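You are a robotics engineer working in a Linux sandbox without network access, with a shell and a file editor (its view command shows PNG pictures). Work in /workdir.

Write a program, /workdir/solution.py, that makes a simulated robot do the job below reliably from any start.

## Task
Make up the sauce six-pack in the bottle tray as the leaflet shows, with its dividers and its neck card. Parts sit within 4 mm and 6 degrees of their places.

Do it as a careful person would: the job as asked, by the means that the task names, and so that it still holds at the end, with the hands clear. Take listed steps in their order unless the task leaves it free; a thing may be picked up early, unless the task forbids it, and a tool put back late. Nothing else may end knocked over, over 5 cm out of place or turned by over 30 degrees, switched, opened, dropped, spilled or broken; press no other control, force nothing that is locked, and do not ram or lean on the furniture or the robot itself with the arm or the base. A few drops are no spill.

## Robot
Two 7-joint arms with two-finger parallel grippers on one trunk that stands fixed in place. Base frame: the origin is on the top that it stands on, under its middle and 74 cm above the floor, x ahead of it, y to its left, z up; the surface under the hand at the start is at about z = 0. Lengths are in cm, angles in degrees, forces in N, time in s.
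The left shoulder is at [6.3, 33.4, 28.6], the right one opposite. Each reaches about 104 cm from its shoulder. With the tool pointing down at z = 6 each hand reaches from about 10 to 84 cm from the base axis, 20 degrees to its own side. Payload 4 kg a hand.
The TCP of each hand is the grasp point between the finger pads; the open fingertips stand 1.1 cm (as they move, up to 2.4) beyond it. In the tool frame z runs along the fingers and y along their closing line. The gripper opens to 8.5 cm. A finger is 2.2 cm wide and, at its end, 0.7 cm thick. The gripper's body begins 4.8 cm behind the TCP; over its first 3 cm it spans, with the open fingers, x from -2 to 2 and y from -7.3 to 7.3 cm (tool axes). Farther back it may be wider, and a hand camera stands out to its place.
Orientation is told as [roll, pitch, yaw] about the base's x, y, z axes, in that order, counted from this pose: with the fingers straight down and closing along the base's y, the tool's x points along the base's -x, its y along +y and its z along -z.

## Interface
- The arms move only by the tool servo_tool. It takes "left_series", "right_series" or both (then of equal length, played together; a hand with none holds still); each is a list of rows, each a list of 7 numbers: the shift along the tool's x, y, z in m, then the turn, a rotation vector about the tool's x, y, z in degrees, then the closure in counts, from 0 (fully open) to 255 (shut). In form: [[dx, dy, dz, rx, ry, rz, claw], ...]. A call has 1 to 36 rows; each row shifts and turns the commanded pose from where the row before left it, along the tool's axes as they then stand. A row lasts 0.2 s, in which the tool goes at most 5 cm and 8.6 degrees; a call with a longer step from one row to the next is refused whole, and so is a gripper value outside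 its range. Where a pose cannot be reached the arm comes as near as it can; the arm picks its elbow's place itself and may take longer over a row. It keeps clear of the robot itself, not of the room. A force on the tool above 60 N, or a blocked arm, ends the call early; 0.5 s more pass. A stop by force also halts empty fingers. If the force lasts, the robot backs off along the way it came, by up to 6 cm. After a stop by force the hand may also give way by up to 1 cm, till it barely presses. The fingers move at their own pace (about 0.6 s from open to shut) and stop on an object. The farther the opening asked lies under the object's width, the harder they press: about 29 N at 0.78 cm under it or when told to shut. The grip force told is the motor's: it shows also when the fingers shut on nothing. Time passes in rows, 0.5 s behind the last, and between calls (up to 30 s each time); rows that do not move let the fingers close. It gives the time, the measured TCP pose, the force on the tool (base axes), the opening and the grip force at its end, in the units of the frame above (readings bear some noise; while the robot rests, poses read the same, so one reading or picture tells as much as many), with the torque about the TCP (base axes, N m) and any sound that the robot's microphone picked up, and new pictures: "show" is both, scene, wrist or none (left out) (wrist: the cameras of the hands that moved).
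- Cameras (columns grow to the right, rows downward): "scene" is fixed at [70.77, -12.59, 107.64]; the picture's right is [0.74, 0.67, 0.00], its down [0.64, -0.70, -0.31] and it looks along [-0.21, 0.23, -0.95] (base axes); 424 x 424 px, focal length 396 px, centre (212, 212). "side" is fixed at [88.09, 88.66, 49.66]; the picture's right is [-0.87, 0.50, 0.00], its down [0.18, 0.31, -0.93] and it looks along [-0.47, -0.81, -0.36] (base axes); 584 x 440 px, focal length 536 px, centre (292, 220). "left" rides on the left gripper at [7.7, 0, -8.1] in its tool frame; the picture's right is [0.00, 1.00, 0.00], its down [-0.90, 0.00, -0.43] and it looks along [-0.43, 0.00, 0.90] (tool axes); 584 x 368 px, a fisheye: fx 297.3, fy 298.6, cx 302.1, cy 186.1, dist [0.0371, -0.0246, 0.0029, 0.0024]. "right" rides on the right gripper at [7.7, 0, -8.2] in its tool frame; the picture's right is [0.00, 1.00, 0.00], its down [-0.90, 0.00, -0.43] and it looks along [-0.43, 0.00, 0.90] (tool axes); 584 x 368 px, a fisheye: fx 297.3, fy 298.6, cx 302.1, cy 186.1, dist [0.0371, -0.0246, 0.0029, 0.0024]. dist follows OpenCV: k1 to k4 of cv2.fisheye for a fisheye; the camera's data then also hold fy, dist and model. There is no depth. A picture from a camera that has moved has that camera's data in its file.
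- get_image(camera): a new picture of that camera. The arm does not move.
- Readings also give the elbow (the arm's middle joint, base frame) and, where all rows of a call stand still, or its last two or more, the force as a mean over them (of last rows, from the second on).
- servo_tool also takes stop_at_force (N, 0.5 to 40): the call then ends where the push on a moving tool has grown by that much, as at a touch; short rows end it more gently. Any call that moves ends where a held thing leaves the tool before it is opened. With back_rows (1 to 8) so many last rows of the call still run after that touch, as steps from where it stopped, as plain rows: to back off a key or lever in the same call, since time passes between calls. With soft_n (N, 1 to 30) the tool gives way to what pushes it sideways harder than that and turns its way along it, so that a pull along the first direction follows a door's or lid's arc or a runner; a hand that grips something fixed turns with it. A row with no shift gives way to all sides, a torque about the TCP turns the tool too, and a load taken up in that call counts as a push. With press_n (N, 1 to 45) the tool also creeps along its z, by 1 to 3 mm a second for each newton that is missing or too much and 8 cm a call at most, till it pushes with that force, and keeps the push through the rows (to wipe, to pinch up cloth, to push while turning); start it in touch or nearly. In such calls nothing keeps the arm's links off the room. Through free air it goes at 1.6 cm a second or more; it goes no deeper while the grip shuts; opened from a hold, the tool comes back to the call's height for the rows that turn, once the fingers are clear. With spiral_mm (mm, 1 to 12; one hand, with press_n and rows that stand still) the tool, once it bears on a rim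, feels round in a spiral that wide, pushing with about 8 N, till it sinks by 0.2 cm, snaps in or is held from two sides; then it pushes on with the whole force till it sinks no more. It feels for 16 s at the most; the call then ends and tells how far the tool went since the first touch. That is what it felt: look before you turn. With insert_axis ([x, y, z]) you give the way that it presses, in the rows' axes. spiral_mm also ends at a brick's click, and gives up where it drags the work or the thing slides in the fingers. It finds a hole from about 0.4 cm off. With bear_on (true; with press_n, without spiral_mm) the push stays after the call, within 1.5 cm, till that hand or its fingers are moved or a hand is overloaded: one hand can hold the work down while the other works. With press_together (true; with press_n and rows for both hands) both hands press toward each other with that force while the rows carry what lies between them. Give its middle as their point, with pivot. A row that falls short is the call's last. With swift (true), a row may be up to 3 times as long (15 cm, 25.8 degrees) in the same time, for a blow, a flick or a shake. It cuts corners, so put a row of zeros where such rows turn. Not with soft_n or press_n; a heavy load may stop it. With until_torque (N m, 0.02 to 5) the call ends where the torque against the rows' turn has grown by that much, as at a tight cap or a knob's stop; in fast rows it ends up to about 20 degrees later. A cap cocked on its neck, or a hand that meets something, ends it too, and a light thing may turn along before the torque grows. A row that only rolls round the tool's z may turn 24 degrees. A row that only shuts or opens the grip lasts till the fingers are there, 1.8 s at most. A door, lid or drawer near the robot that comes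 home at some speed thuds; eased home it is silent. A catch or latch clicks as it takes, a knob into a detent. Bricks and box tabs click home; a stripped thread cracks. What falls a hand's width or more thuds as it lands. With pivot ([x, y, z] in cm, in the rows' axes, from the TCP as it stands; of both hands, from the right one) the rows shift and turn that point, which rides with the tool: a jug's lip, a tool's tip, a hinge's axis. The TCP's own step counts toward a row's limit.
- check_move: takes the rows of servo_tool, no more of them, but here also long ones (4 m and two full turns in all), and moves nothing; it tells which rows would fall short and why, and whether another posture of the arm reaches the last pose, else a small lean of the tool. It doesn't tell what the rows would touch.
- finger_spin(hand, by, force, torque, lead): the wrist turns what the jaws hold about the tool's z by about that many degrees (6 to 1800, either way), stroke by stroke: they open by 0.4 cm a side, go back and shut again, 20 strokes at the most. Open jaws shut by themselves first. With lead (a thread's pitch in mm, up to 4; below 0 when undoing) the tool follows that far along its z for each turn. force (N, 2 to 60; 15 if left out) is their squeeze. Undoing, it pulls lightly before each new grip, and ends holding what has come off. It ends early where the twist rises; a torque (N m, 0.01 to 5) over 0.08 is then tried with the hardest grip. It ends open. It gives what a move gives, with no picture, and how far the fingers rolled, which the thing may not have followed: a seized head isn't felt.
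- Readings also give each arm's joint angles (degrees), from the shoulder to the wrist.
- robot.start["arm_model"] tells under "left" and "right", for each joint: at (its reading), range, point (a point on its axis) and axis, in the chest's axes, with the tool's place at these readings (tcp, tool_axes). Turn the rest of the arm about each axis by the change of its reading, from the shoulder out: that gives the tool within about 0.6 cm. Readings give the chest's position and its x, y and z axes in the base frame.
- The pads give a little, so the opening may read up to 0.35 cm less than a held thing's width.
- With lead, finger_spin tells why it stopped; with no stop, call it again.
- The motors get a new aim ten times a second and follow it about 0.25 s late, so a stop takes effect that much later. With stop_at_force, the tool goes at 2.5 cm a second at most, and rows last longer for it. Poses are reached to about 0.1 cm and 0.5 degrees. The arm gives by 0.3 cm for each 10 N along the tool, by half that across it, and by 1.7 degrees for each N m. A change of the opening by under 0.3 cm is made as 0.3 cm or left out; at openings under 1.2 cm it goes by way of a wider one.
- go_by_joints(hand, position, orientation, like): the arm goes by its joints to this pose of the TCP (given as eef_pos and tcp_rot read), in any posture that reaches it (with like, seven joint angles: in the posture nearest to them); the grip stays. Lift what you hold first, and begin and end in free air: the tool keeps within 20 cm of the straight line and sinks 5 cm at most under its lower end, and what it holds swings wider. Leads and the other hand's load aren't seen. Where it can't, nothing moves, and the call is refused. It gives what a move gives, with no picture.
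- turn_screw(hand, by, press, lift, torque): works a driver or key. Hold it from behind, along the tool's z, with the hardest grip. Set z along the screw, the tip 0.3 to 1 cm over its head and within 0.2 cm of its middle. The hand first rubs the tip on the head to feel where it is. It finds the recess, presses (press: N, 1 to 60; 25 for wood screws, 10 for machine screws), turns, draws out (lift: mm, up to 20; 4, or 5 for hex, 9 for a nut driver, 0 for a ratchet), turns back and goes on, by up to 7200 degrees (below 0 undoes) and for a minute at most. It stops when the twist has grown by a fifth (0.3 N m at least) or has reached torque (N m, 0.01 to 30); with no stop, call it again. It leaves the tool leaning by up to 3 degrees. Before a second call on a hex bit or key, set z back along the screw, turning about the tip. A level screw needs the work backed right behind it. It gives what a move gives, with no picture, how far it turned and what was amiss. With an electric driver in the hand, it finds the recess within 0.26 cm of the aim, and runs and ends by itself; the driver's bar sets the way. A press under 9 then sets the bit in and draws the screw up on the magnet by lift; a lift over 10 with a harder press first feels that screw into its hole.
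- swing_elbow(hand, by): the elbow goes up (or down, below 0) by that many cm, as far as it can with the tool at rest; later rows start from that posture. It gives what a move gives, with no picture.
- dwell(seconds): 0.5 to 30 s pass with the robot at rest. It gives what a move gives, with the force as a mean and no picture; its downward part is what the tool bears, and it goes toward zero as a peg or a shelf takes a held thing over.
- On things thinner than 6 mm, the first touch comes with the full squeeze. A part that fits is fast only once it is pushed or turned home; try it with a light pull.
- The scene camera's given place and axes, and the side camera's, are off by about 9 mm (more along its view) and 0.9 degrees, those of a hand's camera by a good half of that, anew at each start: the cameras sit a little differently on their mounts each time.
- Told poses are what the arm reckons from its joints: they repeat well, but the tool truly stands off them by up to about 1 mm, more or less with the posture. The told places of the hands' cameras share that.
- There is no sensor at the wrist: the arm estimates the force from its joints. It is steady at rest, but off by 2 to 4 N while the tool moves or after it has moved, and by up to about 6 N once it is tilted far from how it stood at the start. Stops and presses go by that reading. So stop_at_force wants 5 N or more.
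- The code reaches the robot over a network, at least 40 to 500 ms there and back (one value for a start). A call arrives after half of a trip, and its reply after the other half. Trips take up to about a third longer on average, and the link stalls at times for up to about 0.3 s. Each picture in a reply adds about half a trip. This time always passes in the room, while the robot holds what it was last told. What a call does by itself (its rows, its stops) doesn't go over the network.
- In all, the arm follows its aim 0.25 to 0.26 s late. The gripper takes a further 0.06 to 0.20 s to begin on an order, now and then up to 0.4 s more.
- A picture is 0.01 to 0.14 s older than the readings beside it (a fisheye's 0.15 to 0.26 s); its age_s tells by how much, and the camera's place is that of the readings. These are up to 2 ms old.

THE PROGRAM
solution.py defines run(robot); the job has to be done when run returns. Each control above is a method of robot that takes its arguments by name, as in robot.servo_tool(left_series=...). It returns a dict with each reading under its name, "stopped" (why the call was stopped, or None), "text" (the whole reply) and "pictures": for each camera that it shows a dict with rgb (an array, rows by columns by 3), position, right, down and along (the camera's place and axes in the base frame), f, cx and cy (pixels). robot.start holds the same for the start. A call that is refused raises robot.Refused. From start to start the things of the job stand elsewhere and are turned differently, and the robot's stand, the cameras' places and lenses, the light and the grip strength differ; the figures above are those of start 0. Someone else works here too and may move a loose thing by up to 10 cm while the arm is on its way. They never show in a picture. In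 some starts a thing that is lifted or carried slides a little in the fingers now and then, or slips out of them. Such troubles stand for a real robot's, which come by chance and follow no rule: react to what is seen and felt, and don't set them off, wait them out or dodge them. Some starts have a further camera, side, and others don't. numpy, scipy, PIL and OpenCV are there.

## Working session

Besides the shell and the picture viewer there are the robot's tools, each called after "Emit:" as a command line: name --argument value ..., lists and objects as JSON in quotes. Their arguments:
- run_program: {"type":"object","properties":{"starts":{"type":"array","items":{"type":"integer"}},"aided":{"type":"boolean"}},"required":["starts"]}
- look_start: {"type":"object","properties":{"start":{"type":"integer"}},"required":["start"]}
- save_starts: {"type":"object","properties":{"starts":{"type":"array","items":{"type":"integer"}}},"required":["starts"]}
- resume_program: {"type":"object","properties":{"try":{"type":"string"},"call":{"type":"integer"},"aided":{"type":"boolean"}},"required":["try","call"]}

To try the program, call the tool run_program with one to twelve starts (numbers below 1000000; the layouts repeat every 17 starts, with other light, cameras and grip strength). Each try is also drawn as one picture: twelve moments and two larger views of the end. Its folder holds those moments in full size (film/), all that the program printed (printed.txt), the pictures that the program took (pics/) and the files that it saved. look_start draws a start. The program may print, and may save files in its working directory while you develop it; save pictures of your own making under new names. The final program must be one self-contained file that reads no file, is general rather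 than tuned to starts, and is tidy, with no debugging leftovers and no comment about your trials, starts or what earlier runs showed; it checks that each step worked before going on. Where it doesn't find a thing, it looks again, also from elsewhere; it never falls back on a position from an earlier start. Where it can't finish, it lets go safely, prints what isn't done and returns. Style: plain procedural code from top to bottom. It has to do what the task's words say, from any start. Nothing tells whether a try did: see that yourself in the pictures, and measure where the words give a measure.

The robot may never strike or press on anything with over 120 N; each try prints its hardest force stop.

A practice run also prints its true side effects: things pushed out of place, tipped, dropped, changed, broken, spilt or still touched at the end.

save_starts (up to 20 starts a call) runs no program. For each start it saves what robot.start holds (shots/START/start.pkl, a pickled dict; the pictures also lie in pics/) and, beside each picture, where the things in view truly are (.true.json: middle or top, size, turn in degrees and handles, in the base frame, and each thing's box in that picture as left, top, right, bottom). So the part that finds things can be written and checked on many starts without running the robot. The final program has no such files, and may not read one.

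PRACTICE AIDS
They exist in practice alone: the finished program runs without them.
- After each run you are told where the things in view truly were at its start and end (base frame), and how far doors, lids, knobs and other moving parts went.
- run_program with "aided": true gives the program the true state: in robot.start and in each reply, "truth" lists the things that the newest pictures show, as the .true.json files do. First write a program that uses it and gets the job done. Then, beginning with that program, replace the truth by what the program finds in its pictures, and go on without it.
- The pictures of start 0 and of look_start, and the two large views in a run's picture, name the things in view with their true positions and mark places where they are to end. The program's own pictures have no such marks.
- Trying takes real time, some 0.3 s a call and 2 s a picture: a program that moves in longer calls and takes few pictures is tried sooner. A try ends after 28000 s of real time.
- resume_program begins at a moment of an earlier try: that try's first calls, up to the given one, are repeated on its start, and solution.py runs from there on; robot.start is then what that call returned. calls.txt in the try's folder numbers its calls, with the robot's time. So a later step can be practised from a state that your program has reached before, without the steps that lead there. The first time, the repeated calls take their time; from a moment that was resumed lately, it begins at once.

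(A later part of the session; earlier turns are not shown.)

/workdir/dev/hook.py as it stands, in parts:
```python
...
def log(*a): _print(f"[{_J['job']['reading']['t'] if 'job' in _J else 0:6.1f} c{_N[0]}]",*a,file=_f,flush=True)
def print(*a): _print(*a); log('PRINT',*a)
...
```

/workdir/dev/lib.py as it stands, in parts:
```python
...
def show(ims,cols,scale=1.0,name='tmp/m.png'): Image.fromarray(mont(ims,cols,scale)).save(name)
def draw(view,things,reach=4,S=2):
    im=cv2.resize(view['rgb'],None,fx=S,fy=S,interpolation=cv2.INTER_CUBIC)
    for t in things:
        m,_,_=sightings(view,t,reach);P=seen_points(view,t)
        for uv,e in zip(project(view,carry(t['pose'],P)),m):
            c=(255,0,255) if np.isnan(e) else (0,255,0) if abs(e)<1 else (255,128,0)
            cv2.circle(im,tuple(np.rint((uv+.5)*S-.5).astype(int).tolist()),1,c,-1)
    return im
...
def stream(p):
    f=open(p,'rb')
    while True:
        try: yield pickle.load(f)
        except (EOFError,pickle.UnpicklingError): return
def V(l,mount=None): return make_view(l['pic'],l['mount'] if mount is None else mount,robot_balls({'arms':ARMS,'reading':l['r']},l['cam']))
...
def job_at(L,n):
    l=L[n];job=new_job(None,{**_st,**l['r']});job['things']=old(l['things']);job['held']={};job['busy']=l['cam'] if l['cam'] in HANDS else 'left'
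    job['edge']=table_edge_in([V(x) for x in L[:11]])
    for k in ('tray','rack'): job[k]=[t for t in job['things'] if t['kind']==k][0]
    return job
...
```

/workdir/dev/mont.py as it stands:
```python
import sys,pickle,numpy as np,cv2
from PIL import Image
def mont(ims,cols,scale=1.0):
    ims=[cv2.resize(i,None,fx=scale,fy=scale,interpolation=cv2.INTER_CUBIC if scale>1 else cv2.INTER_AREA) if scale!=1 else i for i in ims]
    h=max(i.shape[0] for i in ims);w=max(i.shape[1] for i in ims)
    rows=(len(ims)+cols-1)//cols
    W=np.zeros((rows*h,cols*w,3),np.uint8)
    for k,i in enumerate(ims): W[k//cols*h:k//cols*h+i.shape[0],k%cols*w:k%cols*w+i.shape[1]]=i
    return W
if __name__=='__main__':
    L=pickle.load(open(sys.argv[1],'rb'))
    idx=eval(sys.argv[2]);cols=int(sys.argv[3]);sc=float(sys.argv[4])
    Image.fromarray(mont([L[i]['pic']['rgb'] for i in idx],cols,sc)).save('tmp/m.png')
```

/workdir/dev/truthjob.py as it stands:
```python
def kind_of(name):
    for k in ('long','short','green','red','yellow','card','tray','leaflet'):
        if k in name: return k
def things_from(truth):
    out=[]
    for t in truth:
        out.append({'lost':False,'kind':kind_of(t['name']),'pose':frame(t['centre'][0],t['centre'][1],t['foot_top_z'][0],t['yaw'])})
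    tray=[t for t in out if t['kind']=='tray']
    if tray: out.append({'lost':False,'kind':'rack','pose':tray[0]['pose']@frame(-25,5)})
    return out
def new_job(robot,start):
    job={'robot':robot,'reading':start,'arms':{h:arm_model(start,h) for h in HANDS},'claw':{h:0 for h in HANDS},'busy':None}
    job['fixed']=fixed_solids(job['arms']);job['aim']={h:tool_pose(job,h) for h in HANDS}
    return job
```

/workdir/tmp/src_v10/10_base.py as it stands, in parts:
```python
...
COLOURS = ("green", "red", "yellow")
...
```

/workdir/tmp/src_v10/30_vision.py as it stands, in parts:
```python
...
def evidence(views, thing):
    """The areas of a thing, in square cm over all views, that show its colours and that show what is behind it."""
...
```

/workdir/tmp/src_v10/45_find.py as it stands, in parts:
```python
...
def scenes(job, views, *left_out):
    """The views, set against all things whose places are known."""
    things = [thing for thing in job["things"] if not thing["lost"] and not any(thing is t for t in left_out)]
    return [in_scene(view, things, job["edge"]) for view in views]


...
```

```bash
cd /workdir; head -60 runs/032_start664/log.txt | grep -v '    fitted' | cut -c1-200; grep -v '    fitted' runs/032_start664/log.txt | sed -n 40,62p | cut -c1-200
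```

```text
[  36.8 c19] find_things -> []
      tray at [46.05 10.57  2.6 ] yaw 45.0 lean 0 err [ 0.05 -0.03 -0.  ] dyaw -0.0 tilt 0
      leaflet at [23.07 24.17 13.29] yaw 40.7 lean 0 err [ 0.07 -0.03 -0.01] dyaw -0.3 tilt 0
      card at [ 34.61 -15.86   3.2 ] yaw 132.3 lean 0 err [ 0.11 -0.06 -0.  ] dyaw 0.3 tilt 0
      green at [53.15 29.45  6.45] yaw 2.6 lean 0 err [ 0.05 -0.05 -0.05] dyaw 0.0 tilt 0
      green at [62.09 18.78  6.45] yaw 0.1 lean 0 err [ 0.09 -0.02 -0.05] dyaw 0.0 tilt 0
      red at [63.7  48.08  6.45] yaw -0.2 lean 0 err [ 0.1  -0.02 -0.05] dyaw 0.0 tilt 0
      red at [52.8   1.4   6.45] yaw -2.0 lean 0 err [ 0.1  -0.1  -0.05] dyaw 0.0 tilt 0
      yellow at [71.44 21.26  6.45] yaw 0.4 lean 0 err [ 0.14 -0.04 -0.05] dyaw 0.0 tilt 0
      yellow at [69.52  9.06  6.45] yaw -1.0 lean 0 err [ 0.12 -0.04 -0.05] dyaw 0.0 tilt 0
      rack at [24.77 -3.55  1.  ] yaw 44.8 lean 0
      short at [27.71 -6.45  3.5 ] yaw 44.9 lean 0 err [ 0.11 -0.05  0.  ] dyaw -0.1 tilt 0
      short at [24.83 -3.58  3.5 ] yaw 44.9 lean 0 err [ 0.13 -0.08  0.  ] dyaw -0.1 tilt 0
      long at [21.97 -0.68  3.5 ] yaw 45.0 lean 0 err [ 0.07  0.02 -0.  ] dyaw -0.0 tilt 0 (8.1s)
[ 101.0 c39] survey -> ('tray at [46.06 10.6   2.6 ] yaw 44.9 lean 0 err [ 0.06 -0.   -0.  ] dyaw -0.1 tilt 0', {'scene': array([ 0.15, -0.04, -1.47,  0.07,  0.37,  0.52]), 'right': array([ 0.08, -0.0
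[ 101.0 c39] plan_step ======== long
[ 101.0 c39] plan_step -> right cost 1.4 grip 0.3,2.6 lean 0 to [46.06 10.6   0.3 ] lean 0 | long at [21.97 -0.68  3.5 ] yaw 45.0 lean 0 err [ 0.07  0.02 -0.  ] dyaw -0.0 tilt 0 (0.4s)
[ 103.6 c40] set_grip -> ('right', 2.6, 2.65) (0.0s)
[ 111.2 c44]   GONE [20, 21, 22] green at [62.09 18.78  6.45] yaw 0.1 lean 0 err [ 0.09 -0.02 -0.05] dyaw 0.0 tilt 0 (31.05324935913086, 15.620676040649414)
[ 111.2 c44]   GONE [20, 21, 22] red at [63.7  48.08  6.45] yaw -0.2 lean 0 err [ 0.1  -0.02 -0.05] dyaw 0.0 tilt 0 (47.14692687988281, 25.451305389404297)
[ 111.2 c44]   GONE [20, 21, 22] red at [52.8   1.4   6.45] yaw -2.0 lean 0 err [ 0.1  -0.1  -0.05] dyaw 0.0 tilt 0 (34.235015869140625, 16.118406295776367)
[ 111.2 c44] approach -> (False, 'long at [21.97 -0.68  3.5 ] yaw 45.0 lean 0 err [ 0.07  0.02 -0.  ] dyaw -0.0 tilt 0') (0.5s)
[ 114.2 c46] find_again green LOST at [62.09 18.78  6.45] yaw 0.1 lean 0 err [ 0.09 -0.02 -0.05] dyaw 0.0 tilt 0
[ 140.6 c56]   GONE [23, 24, 25, 26, 27, 28] short at [27.71 -6.45  3.5 ] yaw 44.9 lean 0 err [ 0.11 -0.05  0.  ] dyaw -0.1 tilt 0 (20.50762176513672, 17.55331802368164)
[ 140.6 c56]   GONE [23, 24, 25, 26, 27, 28] short at [27.71 -6.45  3.5 ] yaw 44.9 lean 0 err [ 0.11 -0.05  0.  ] dyaw -0.1 tilt 0 (20.50762176513672, 17.55331802368164)
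[ 275.2 c108]   GONE [47, 48, 49, 50, 51, 52] short at [27.79 -6.42  3.5 ] yaw 45.6 lean 0 err [ 0.19 -0.02  0.  ] dyaw 0.6 tilt 0 (20.55060577392578, 17.46714210510254)
[ 275.2 c108] locate -> (True, [47, 48, 49, 50, 51, 52]) (1.6s)
[ 275.2 c108] find_again -> red at [63.67 48.15  6.45] yaw -1.7 lean 0 err [ 0.07  0.05 -0.05] dyaw 0.0 tilt 0 (7.0s)
[ 284.5 c110] find_again short LOST at [27.79 -6.42  3.5 ] yaw 45.6 lean 0 err [ 0.19 -0.02  0.  ] dyaw 0.6 tilt 0
[ 303.4 c120] locate -> (True, [53, 54, 55, 56, 57, 58]) (3.6s)
[ 303.4 c120] find_again -> short at [27.75 -6.41  3.5 ] yaw 45.5 lean 0 err [ 0.15 -0.01  0.  ] dyaw 0.5 tilt 0 (12.2s)
[ 303.4 c120] plan_step ======== long
[ 303.4 c120] plan_step -> left cost 1.1 grip 0.3,2.6 lean 0 to [46.06 10.6   0.3 ] lean 0 | long at [22.06 -0.69  3.5 ] yaw 44.9 lean 0 err [0.16 0.01 0.  ] dyaw -0.1 tilt 0 (0.5s)
[ 318.2 c121] set_grip -> ('left', 2.6, 2.55) (0.0s)
[ 322.1 c125]   GONE [59, 60, 61] green at [62.16 18.71  6.45] yaw 5.6 lean 0 err [ 0.16 -0.09 -0.05] dyaw 0.0 tilt 0 (30.524063110351562, 15.637550354003906)
[ 322.1 c125]   GONE [59, 60, 61] red at [63.8  47.96  6.45] yaw -2.6 lean 0 err [ 0.2  -0.14 -0.05] dyaw 0.0 tilt 0 (45.26276779174805, 26.8598575592041)
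[ 322.1 c125]   GONE [59, 60, 61] red at [52.83  1.41  6.45] yaw -0.4 lean 0 err [ 0.13 -0.09 -0.05] dyaw 0.0 tilt 0 (34.19236373901367, 16.014476776123047)
[ 322.1 c125] approach -> (False, 'long at [22.06 -0.69  3.5 ] yaw 44.9 lean 0 err [0.16 0.01 0.  ] dyaw -0.1 tilt 0') (0.6s)
[ 325.2 c127] find_again green LOST at [62.16 18.71  6.45] yaw 5.6 lean 0 err [ 0.16 -0.09 -0.05] dyaw 0.0 tilt 0
[ 344.5 c137] locate -> (True, [62, 63, 64, 65, 66, 67]) (1.7s)
[ 344.5 c137] find_again -> green at [62.08 18.83  6.45] yaw -0.6 lean 0 err [ 0.08  0.03 -0.05] dyaw 0.0 tilt 0 (8.6s)
[ 355.4 c139] find_again red LOST at [63.8  47.96  6.45] yaw -2.6 lean 0 err [ 0.2  -0.14 -0.05] dyaw 0.0 tilt 0
[ 373.6 c149]   GONE [68, 69, 70, 71, 72, 73] short at [28.4  -5.72  3.5 ] yaw 42.8 lean 0 err [0.8  0.68 0.  ] dyaw -2.2 tilt 0 (17.809518814086914, 15.08367919921875)
[ 373.6 c149]   GONE [68, 69, 70, 71, 72, 73] short at [28.4  -5.72  3.5 ] yaw 42.8 lean 0 err [0.8  0.68 0.  ] dyaw -2.2 tilt 0 (17.809518814086914, 15.08367919921875)
[ 373.6 c149] locate -> (True, [68, 69, 70, 71, 72, 73]) (1.7s)
[ 373.6 c149] find_again -> red at [63.66 48.15  6.45] yaw -0.7 lean 0 err [ 0.06  0.05 -0.05] dyaw 0.0 tilt 0 (7.2s)
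[ 383.1 c151] find_again red LOST at [52.83  1.41  6.45] yaw -0.4 lean 0 err [ 0.13 -0.09 -0.05] dyaw 0.0 tilt 0
[ 402.0 c161] locate -> (True, [74, 75, 76, 77, 78, 79]) (1.8s)
```

```bash
cd /workdir && cat src/30_vision.py
```

```text
# ---------------------------------------------------------------- pictures

DARK, TABLE, BROWN, PALE, GREEN, RED, YELLOW = range(7)
OWN_COLOURS = {"tray": (BROWN, RED), "rack": (BROWN,), "long": (PALE,), "short": (PALE,), "card": (PALE,),
               "leaflet": (PALE,), "green": (GREEN,), "red": (RED,), "yellow": (YELLOW,)}
OTHER_COLOURS = {"tray": (), "rack": (), "long": (BROWN,), "short": (BROWN,), "card": (BROWN,), "leaflet": (),
                 "green": (PALE,), "red": (PALE,), "yellow": (PALE, BROWN)}


def colour_labels(rgb):
    hue, saturation, value = cv2.split(cv2.cvtColor(cv2.GaussianBlur(rgb, (0, 0), 0.6), cv2.COLOR_RGB2HSV))
    hue = (hue + 60) % 360 - 60
    table = (hue > 175) & (hue < 260) & (saturation > 0.3) & (value > 0.1)
    return np.select(
        [table, (value < 0.08) | ((value < 0.26) & (saturation < 0.5)), saturation < 0.35,
         (hue < 17) | (hue > 260), hue > 68, (hue > 33) & (saturation > 0.76 - 0.012 * (hue - 35)), saturation > 0.46],
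        [TABLE, DARK, PALE, RED, GREEN, YELLOW, BROWN], PALE).astype(np.uint8)


def make_view(picture, mount, robot):
    """A picture with its colour labels. mount corrects its camera's told pose; robot are balls round the arms."""
    told = np.eye(4)
    told[:3, :3] = Rotation.from_matrix(np.array([picture[k] for k in ("right", "down", "along")]).T).as_matrix()
    told[:3, 3] = picture["position"]
    rgb = np.asarray(picture["rgb"], np.uint8)
    labels = colour_labels(rgb / np.float32(255))
    optics = {"focal": (picture["f"], picture.get("fy", picture["f"])), "centre": (picture["cx"], picture["cy"]),
              "fisheye": tuple(picture["dist"]) if picture.get("model") == "fisheye" else None}
    return {"told": told, "mount": mount, "robot": robot, "rgb": rgb, "labels": labels, "layers": {},
            "plain": labels == TABLE, "depth": np.broadcast_to(np.inf, labels.shape),
            "rays": rays_of(labels.shape, **optics), **optics}


def lens(fisheye, angle):
    """How far from the picture's centre, in focal lengths, a ray at an angle to its axis shows."""
    return np.tan(angle) if fisheye is None else angle * np.polyval([*fisheye[::-1], 1], angle ** 2)


@functools.lru_cache(4)
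def rays_of(shape, focal, centre, fisheye):
    """The direction of each pixel, row by row, in the camera's frame."""
    flat = (np.indices(shape)[::-1].reshape(2, -1).T - centre) / focal
    out = norm(flat)[:, None] + 1e-9
    angles = np.linspace(0, 1.5, 300)
    angle = np.interp(out, lens(fisheye, angles), angles)
    return np.c_[flat / out * np.sin(angle), np.cos(angle)].astype(np.float32)


def camera_pose(view):
    return view["told"] @ nudge(view["mount"])


def pixels(view, local):
    """Where points in the camera's frame show in its picture."""
    flat, depth = local[..., :2], local[..., 2:]
    out = norm(flat)[..., None] + 1e-9
    return view["centre"] + view["focal"] * flat / out * lens(view["fisheye"], np.minimum(np.arctan2(out, depth), 1.5))


def project(view, points):
    return pixels(view, carry(inv(camera_pose(view)), points))


def sample(image, spots):
    """The values of an image at spots, and zero outside it."""
    height, width = image.shape
    u, v = np.moveaxis(np.rint(np.clip(spots, -1, 1e4)).astype(int), -1, 0)
    inside = (u >= 0) & (u < width) & (v >= 0) & (v < height)
    return np.where(inside, image[v * inside, u * inside], image.dtype.type(0))


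def grown(mask, size):
    return cv2.dilate(mask.astype(np.uint8), np.ones((size, size), np.uint8)) > 0


# ---------------------------------------------------------------- what the known things explain

def cast_rays(rays, eye, kind):
    """The rays from an eye, given in a thing's frame, that meet the thing, and how far they go."""
    origin, depth = eye[:3, 3], np.full(len(rays), np.inf, np.float32)
    for corners, faces in faces_of(kind):
        toward = ((corners.mean(0) - origin) @ eye[:3, :3]).astype(np.float32)
        near = np.flatnonzero(toward @ toward - (rays @ toward) ** 2 < norm(corners - corners.mean(0)).max() ** 2)
        for batch in np.array_split(near, len(near) // 10000 + 1):
            slope = rays[batch] @ (faces[:, :3] @ eye[:3, :3]).T + 1e-9
            reach = -(faces[:, :3] @ origin + faces[:, 3]) / slope
            enter, leave = np.where(slope < 0, reach, 0).max(1), np.where(slope > 0, reach, np.inf).min(1)
            if kind in HOLES:
                hits = origin + enter[:, None] * (rays[batch] @ eye[:3, :3].T)
                leave[norm(hits[:, None] - HOLE_CENTRES).min(1) < 1.55] = 0
            depth[batch] = np.minimum(depth[batch], np.where(enter < leave, enter, np.inf))
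    met = np.flatnonzero(depth < np.inf)
    return met.astype(np.int32), depth[met].astype(np.float16)


def depth_of(view, thing):
    """The distance from the camera to a thing at each pixel, infinite beside it."""
    eye = (inv(thing["pose"]) @ camera_pose(view)).astype(np.float32)
    key = thing["kind"], eye.tobytes()
    if key not in view["layers"]:
        view["layers"][key] = cast_rays(view["rays"], eye, thing["kind"])
    depth = np.full(view["labels"].shape, np.inf, np.float32)
    np.put(depth, *view["layers"][key])
    return depth


def in_scene(view, things, table_edge):
    """A view that knows the depth of some things, and which of its pixels are plainly theirs or the table's.

    Its clues are the labels of the explained and of the unexplained pixels, without fringes, robot and floor.
    """
    labels = view["labels"]
    table = labels == TABLE
    depth, shown = np.full(labels.shape, np.inf, np.float32), np.zeros_like(labels)
    for thing in things:
        layer = depth_of(view, thing)
        shown[layer < depth] = sum(1 << c for c in (OWN_COLOURS[thing["kind"]][0], *OTHER_COLOURS[thing["kind"]]))
        depth = np.minimum(depth, layer)
    telling = cv2.fillPoly(np.zeros_like(labels), [project(view, table_edge).astype(np.int32)], 1)
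    for *centre, radius in view["robot"]:
        ring = centre + 0.8 * radius * np.array(list(itertools.product((-1, 0, 1), repeat=3)))
        if carry(inv(camera_pose(view)), ring)[:, 2].min() > 0:
            cv2.fillConvexPoly(telling, cv2.convexHull(project(view, ring).astype(np.int32)), 0)
    plain = table.copy()
    for label in range(BROWN, YELLOW + 1):
        plain |= (labels == label) & grown(shown >> label & 1, 5)
    mute = (labels == DARK) | ((labels == PALE) & (telling == 0))
    plain &= ~mute
    strange = grown(~grown(plain | mute, 3), 3)
    clues = labels * (plain & ~grown(strange | mute, 4)), labels * strange
    return {**view, "depth": np.where(table, np.inf, depth), "plain": plain, "clues": clues}


def evidence(views, thing):
    """The areas of a thing, in square cm over all views, that show its colours and that show what is behind it."""
    kind = thing["kind"]
    harmless = (DARK, *OWN_COLOURS[kind], *(OTHER_COLOURS[kind] if kind in COLOURS else ()))
    support = against = 0.0
    for view in views:
        plain, strange = view["clues"]
        depth = depth_of(view, thing)
        front = depth < view["depth"]
        size = np.where(front, depth, 0) / view["focal"][0]
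        inner = cv2.distanceTransform(front.astype(np.uint8), cv2.DIST_L2, 3) * size > 0.35
        support += np.sum(size[np.isin(strange, OWN_COLOURS[kind])] ** 2)
        against += np.sum(size[inner & ~np.isin(plain, harmless)] ** 2)
    return float(support), float(against)


# ---------------------------------------------------------------- outlines

def outline(view, kind, T):
    """Points along a thing's silhouette and a step outward from each, both in the thing's frame."""
    eye = carry(inv(T), camera_pose(view)[:3, 3])
    pieces, holes = SHAPES[kind], HOLES.get(kind, [])
    sight = np.concatenate(pieces) - eye
    sight = (sight / norm(sight)[:, None]).mean(0)
    axes = np.linalg.svd(sight[None])[2][1:]

    def flatten(points):
        return (points - eye) @ axes.T / np.maximum((points - eye) @ sight, 1e-3)[:, None]

    hulls = [p[cv2.convexHull(1e3 * flatten(p).astype(np.float32), returnPoints=False)[:, 0]] for p in pieces + holes]
    sides = [np.roll(flatten(hull), -1, 0) - flatten(hull) for hull in hulls]
    normals = [side[:, ::-1] * (1, -1) / (norm(side)[:, None] + 1e-12) for side in sides]
    spacing = 1.5 if kind in DIVIDER_HALF else 3.0
    points, outward = [], []
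    for i, hull in enumerate(hulls):
        along = np.roll(hull, -1, 0) - hull
        ends = np.r_[0, np.cumsum(norm(np.cross(along, hull - eye)) / norm(hull - eye) ** 2 * view["focal"][0])]
        marks = np.arange(spacing / 2, ends[-1], spacing)
        edge = np.searchsorted(ends, marks) - 1
        p = hull[edge] + along[edge] * ((marks - ends[edge]) / np.diff(ends)[edge])[:, None]
        across = np.cross(along[edge], p - eye)
        across *= (np.sign(np.sum(across * (normals[i][edge] @ axes), 1)) / (norm(across) + 1e-12))[:, None]
        free = np.ones(len(p), bool)
        for k in range(i >= len(pieces), len(pieces)):
            if k != i:
                free &= ((flatten(p)[:, None] - flatten(hulls[k])) * normals[k]).sum(2).max(1) > 0.004
        points.append(p[free])
        outward.append(across[free] * (1 if i < len(pieces) else -1))
    return np.concatenate(points), np.concatenate(outward)


EDGE_BLOOM = 0.2


def find_edges(view, kind, spots, normals, reach):
    """How far along its normal each spot is from the nearest edge of such a thing, in pixels.

    It is infinite where the background shows that the edge is missing, and NaN where the picture doesn't tell.
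    """
    steps = np.arange(-reach - 4, reach + 3)
    lines = spots[:, None] + normals[:, None] * steps[:, None]
    labels = sample(view["labels"], lines)
    own = np.isin(labels, OWN_COLOURS[kind])
    beyond = sample(view["plain"], lines) & ~own
    missing = beyond[:, reach + 2].copy()
    if kind in COLOURS:
        own |= (labels == PALE) & np.roll(labels == TABLE, -3, 1)
        beyond |= (labels == PALE) & ~own
    if kind in DIVIDER_HALF:
        own |= (labels == BROWN) & ~beyond
    own, beyond = (sliding_window_view(a, 7, 1) for a in (own, beyond))
    edge = (own[..., :4].sum(2) > (kind == "card") * 3) & np.all(beyond[..., 3:] == (False, False, True, True), 2)
    offsets = steps[4:-2][np.argmin(np.where(edge, np.abs(steps[4:-2]), 1e3), 1)] + 0.0
    for _ in range(2):
        grid = spots[:, None] + normals[:, None] * (offsets[:, None] + np.linspace(-2, 2, 9))[..., None]
        profile = cv2.remap(view["rgb"], grid.astype(np.float32), None, cv2.INTER_LINEAR) / 255
        inner, outer = profile[:, 0], profile[:, -1]
        other = outer - inner * (np.sum(outer * inner, 1) / (np.sum(inner * inner, 1) + 1e-6))[:, None]
        share = np.sum(profile * other[:, None], 2) / (np.sum(other * other, 1) + 1e-6)[:, None]
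        offsets = offsets + 2.25 - 0.5 * np.clip(share, 0, 1).sum(1)
    return np.where(edge.any(1), offsets - EDGE_BLOOM, np.where(missing, np.inf, np.nan))


def sightings(view, thing, reach):
    """Compare a thing's silhouette with a picture.

    Returns the misses in pixels, and how they change with a nudge of the thing and of the camera.
    """
    points, outward = outline(view, thing["kind"], thing["pose"])
    into = inv(camera_pose(view)) @ thing["pose"]
    local, outward_local = carry(into, points), outward @ into[:3, :3].T
    spots = pixels(view, local)
    seen = (local[:, 2] > 1) & (norm(local) < sample(view["depth"], spots) + 0.5)
    if thing["kind"] in COLOURS:
        seen &= points[:, 2] > BOTTLE_SHOULDER  # The glass below mirrors what is around it.
    if not seen.any():
        return np.zeros(0), np.zeros((0, 6)), np.zeros((0, 6))
    points, local, spots, outward_local = points[seen], local[seen], spots[seen], outward_local[seen]
    tangent = pixels(view, local + 1e-3 * np.cross(outward_local, local) / norm(local)[:, None]) - spots
    normals = tangent[:, ::-1] * (1, -1) / (norm(tangent)[:, None] + 1e-12)
    gain = np.sum((pixels(view, local + 1e-3 * outward_local) - spots) * normals, 1) / 1e-3
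    misses = find_edges(view, thing["kind"], spots, normals * np.sign(gain)[:, None], reach)
    pull = outward_local * np.abs(gain)[:, None]
    own_pull = pull @ into[:3, :3]
    return (misses, np.c_[own_pull, np.radians(np.cross(points, own_pull))],
            -np.c_[pull, np.radians(np.cross(local, pull))])


def doubt(*spreads, about=np.eye(4)):
    """The ways in which a pose may be off: shifts and turns of the frame about, as nudges of the thing."""
    return np.array([twist(about @ nudge(1e-3 * row) @ inv(about)) * 1e3 for row in np.diag(spreads)]).T


# How far a camera may be off: on its mount, then still with the arm's posture or, if fixed, away from the tray.
MOUNT_DOUBT = np.array([0.5, 0.5, 1.0, 0.6, 0.6, 0.6])
POSTURE_DOUBT = np.array([0.04, 0.04, 0.04, 0.05, 0.05, 0.05])
FIXED_DOUBT = MOUNT_DOUBT / 2


def fit(views, things, doubts, reaches=(8, 4, 2), mounts=()):
    """Nudge things, and the given camera mounts, until the silhouettes lie on the pictures' edges."""
    state = np.concatenate([np.zeros(6 * len(things)), *[m / MOUNT_DOUBT for m in mounts], np.zeros(6 * len(views))])
    blocks = np.arange(len(state)).reshape(-1, 6)
    poses = [thing["pose"] for thing in things]
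    for reach in reaches:
        rows, misses = [], []
        for (v, view), (t, thing) in itertools.product(enumerate(views), enumerate(things)):
            miss, by_thing, by_camera = sightings(view, thing, reach)
            row = np.zeros((len(miss), len(state)))
            row[:, blocks[t]] = by_thing @ doubts[t]
            row[:, blocks[v - len(views)]] = by_camera * (POSTURE_DOUBT if mounts or view["fisheye"] else FIXED_DOUBT)
            for m, mount in enumerate(mounts):
                if mount is view["mount"]:
                    row[:, blocks[len(things) + m]] = by_camera * MOUNT_DOUBT
            rows.append(row[np.isfinite(miss)])
            misses.append(miss[np.isfinite(miss)])
        rows, misses = np.concatenate(rows), np.concatenate(misses)
        state[6 * (len(things) + len(mounts)):] = 0
        left = misses
        for scale in np.array([2, 1, 0.6, 0.4, 0.4]) * reach:
            weighted = rows.T / (1 + (left / scale) ** 2) ** 2 / (0.5 + 0.2 * reach) ** 2
            step = np.linalg.solve(weighted @ rows + np.eye(len(state)), weighted @ misses - state)
            left = misses - rows @ step
        state += step
        for t, thing in enumerate(things):
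            thing["pose"] = poses[t] @ nudge(doubts[t] @ state[blocks[t]])
        for m, mount in enumerate(mounts):
            mount[:] = state[blocks[len(things) + m]] * MOUNT_DOUBT


def agreement(views, thing):
    """How many points of a thing's outline lie on edges, and their share of those that can be judged."""
    misses = np.concatenate([sightings(view, thing, 8)[0] for view in views])
    count = np.sum(np.abs(misses) < 1.8)
    return count, count / (np.sum(~np.isnan(misses)) + 3)


# ---------------------------------------------------------------- searching

CELL = 0.7
ROOM = ((-25, -75, 0), (100, 90, 28))


@functools.lru_cache(None)
def probes(kind):
    """Points in a thing and points in the air beside its edges, from its middle."""
    corners = np.concatenate(SHAPES[kind])
    points = np.random.default_rng(0).uniform(corners.min(0) - 3, corners.max(0) + 3, (30000, 3))
    faces = [np.unique(ConvexHull(piece).equations.round(4), axis=0) for piece in SHAPES[kind]]
    outside = np.array([np.sort(points @ f[:, :3].T + f[:, 3], 1)[:, -2:] for f in faces])
    gap = outside[..., 1].min(0)
    body = gap < 0
    halo = points[(gap > 1.4) & np.any((outside[..., 1] < 2.4) & (outside[..., 0] > -0.4), 0)][:80]
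    if kind in HOLES:
        body &= norm(points[:, None] - HOLE_CENTRES).min(1) > 1.8
        halo = np.r_[halo, np.repeat(HOLE_CENTRES, 8, 0)]
    return points[body][:80] - middle_of(kind), halo - middle_of(kind)


def tally(views, low, high):
    """For the cells of a box: in how many pictures each colour shows there, explained and unexplained."""
    marks = [np.arange(a, b, CELL, dtype=np.float32) for a, b in zip(low, high)]
    cells = np.stack(np.meshgrid(*marks, indexing="ij", copy=False), -1)
    counts = np.zeros((2, YELLOW + 1, *cells.shape[:3]), np.uint8)
    for view, row in itertools.product(views, range(len(cells))):
        local = carry(inv(camera_pose(view)), cells[row])
        spots = pixels(view, local)
        in_sight = norm(local) < sample(view["depth"], spots) + CELL
        for count, labels in zip(counts, view["clues"]):
            labels = sample(labels, spots) * in_sight
            for label in range(TABLE, YELLOW + 1):
                count[label, row] += labels == label
    return {"cells": cells, "plain": counts[0], "strange": counts[1]}


def hopes(space, kind):
    """For each cell: how much it looks filled by a thing of a kind, and how much it looks empty."""
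    own = OWN_COLOURS[kind]
    through = space["plain"].sum(0, np.float32) - sum(space["plain"][label] for label in own)
    seen = through + sum(space["strange"]) + 0.5
    filled = (sum(space["strange"][label] for label in own) - 2 * through) / seen
    return filled, np.minimum((2.5 * through + 0.25) / seen, 1)


def mean_over(space, values, middles, attitudes, points):
    """The mean of the cells' values under the points of a thing, for rows of its middles and attitudes."""
    spots = middles[:, None] + points @ np.swapaxes(attitudes, -1, -2) - space["cells"][0, 0, 0]
    i, j, k = np.moveaxis(np.clip(np.rint(spots / CELL).astype(int), 0, np.array(values.shape) - 1), -1, 0)
    above = spots[..., 2] > -0.7
    return np.sum(values[i, j, k] * above, 1) / np.maximum(above.sum(1), 1)


def distinct(kind, found, count):
    """The best of some (score, middle, attitude), no two at one spot, as scores and poses."""
    best = []
    for score, middle, attitude in sorted(found, key=lambda entry: -entry[0]):
        if len(best) < count and all(norm(middle - carry(pose, middle_of(kind))) > 4 for _, pose in best):
            pose = frame(*(middle - attitude @ middle_of(kind)))
            pose[:3, :3] = attitude
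            best.append((float(score), pose))
    return best


def search(space, kind, rests, count, allowed=True):
    """Where a thing best explains the colours seen, in one of some resting poses shifted over the table."""
    filled, empty = hopes(space, kind)
    body, halo = probes(kind)
    found = []
    for rest in rests:
        attitude, height = rest[:3, :3], carry(rest, middle_of(kind))[2]
        pivot = attitude @ body[np.argmin(norm(body))]
        layer = int((height + pivot[2]) / CELL + 0.5)
        middles = space["cells"][:, :, layer][(filled[:, :, layer] > 0.1) & allowed] - pivot
        middles[:, 2] = height
        middles = middles[np.argsort(-mean_over(space, filled, middles, attitude, body[:12]))[:1500]]
        scores = mean_over(space, filled, middles, attitude, body) * mean_over(space, empty, middles, attitude, halo)
        found += [(scores[i], middles[i], attitude) for i in np.argsort(-scores)[:200 * (count - 1) + 1]]
    return distinct(kind, found, count)


def search_freely(space, kind, seed):
    """The same for any pose: a swarm of guesses closes in on the best one."""
    filled, empty = hopes(space, kind)
    body, halo = probes(kind)
    random = np.random.default_rng(seed)
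    likely = space["cells"][uniform_filter(filled, 3) > 0.3]
    if not len(likely):
        return []
    middles, attitudes = random.choice(likely, 8000), Rotation.random(8000, seed).as_matrix()
    for spread in np.geomspace(1.5, 0.12, 14):
        sunk = np.minimum((middles[:, 2:] + attitudes[:, 2] @ body.T).min(1), 0)
        scores = sunk + mean_over(space, filled, middles, attitudes, body)
        scores = np.maximum(scores, 0) * mean_over(space, empty, middles, attitudes, halo)
        best = np.argsort(-scores)[:60]
        found = [(scores[best[0]], middles[best[0]], attitudes[best[0]])]
        steps = random.normal(0, spread, (1200, 6)) * (np.arange(1200) % 20 > 0)[:, None]
        middles = np.repeat(middles[best], 20, 0) + steps[:, :3]
        attitudes = Rotation.from_rotvec(0.2 * steps[:, 3:]).as_matrix() @ np.repeat(attitudes[best], 20, 0)
    return distinct(kind, found, 1)


def table_edge_in(views):
    """Points round the table, a little inside its edge."""
    spots = np.stack(np.meshgrid(*[np.arange(a, b, CELL) for a, b in zip(ROOM[0], (*ROOM[1][:2], CELL))]), -1)[:, :, 0]
    labels = np.array([sample(view["labels"], project(view, spots)) for view in views])
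    bare = grown(~grown((labels == TABLE).sum(0) <= 0.4 * (labels != DARK).sum(0), 9), 9)
    if not bare.any():
        raise Trouble("the table is not to be seen")
    patches = cv2.connectedComponents(bare.astype(np.uint8))[1][bare]
    sizes = np.bincount(patches)
    middle, sides, angle = cv2.minAreaRect(spots[bare][sizes[patches] > 0.1 * sizes.max(), :2].astype(np.float32))
    corners = cv2.boxPoints((middle, (sides[0] - 4, sides[1] - 4), angle))
    edge = np.concatenate([np.linspace(a, b, int(norm(b - a) / 3) + 1, endpoint=False)
                           for a, b in zip(corners, np.roll(corners, -1, 0))])
    return np.c_[edge, np.zeros(len(edge))]


def inside_edge(table_edge, points):
    """How far points are inside the table's edge."""
    faces = ConvexHull(table_edge[:, :2]).equations
    return -(points[..., :2] @ faces[:, :2].T + faces[:, 2]).max(-1)
```

```bash
cd /workdir && cat > tmp/r7.py <<'E'
exec(open('dev/lib.py').read())
L=[]
for x in stream('runs/032_start664/log.pkl'):
    L+=x
    if len(L)>30: break
job=job_at(L,20)
vs=[V(L[n]) for n in (20,21,22)]
for n,v in zip((20,21,22),vs):
    print(L[n]['cam'],v['mount'].round(2),[(t['kind'],np.round(evidence(scenes(job,[v],t),t),1).tolist()) for t in job['things'] if t['kind'] in COLOURS or t['kind']=='short'])
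show([draw(v,[t for t in job['things'] if t['kind'] in COLOURS or t['kind']=='short'],4,2) for v in vs[1:]],2,.9)
E
OMP_NUM_THREADS=1 python tmp/r7.py
```

```text
right [ 0.08 -0.09 -0.02  0.04  0.04 -0.14] [('green', [0.0, 0.0]), ('green', [0.0, 0.0]), ('red', [0.0, 0.0]), ('red', [0.0, 0.0]), ('yellow', [0.0, 0.0]), ('yellow', [0.0, 0.0]), ('short', [19.9, 0.0]), ('short', [6.4, 0.0])]
scene [ 0.15 -0.04 -1.47  0.07  0.37  0.52] [('green', [25.0, 0.0]), ('green', [20.9, 0.0]), ('red', [30.7, 0.0]), ('red', [18.9, 0.0]), ('yellow', [16.2, 0.0]), ('yellow', [14.3, 0.0]), ('short', [20.5, 0.0]), ('short', [9.0, 0.0])]
side [ 0.1   0.04  0.1  -0.2   0.38 -0.01] [('green', [12.4, 8.1]), ('green', [10.2, 15.6]), ('red', [16.5, 25.5]), ('red', [15.4, 16.1]), ('yellow', [13.1, 11.7]), ('yellow', [12.1, 11.9]), ('short', [0.0, 17.7]), ('short', [0.7, 0.0])]
```

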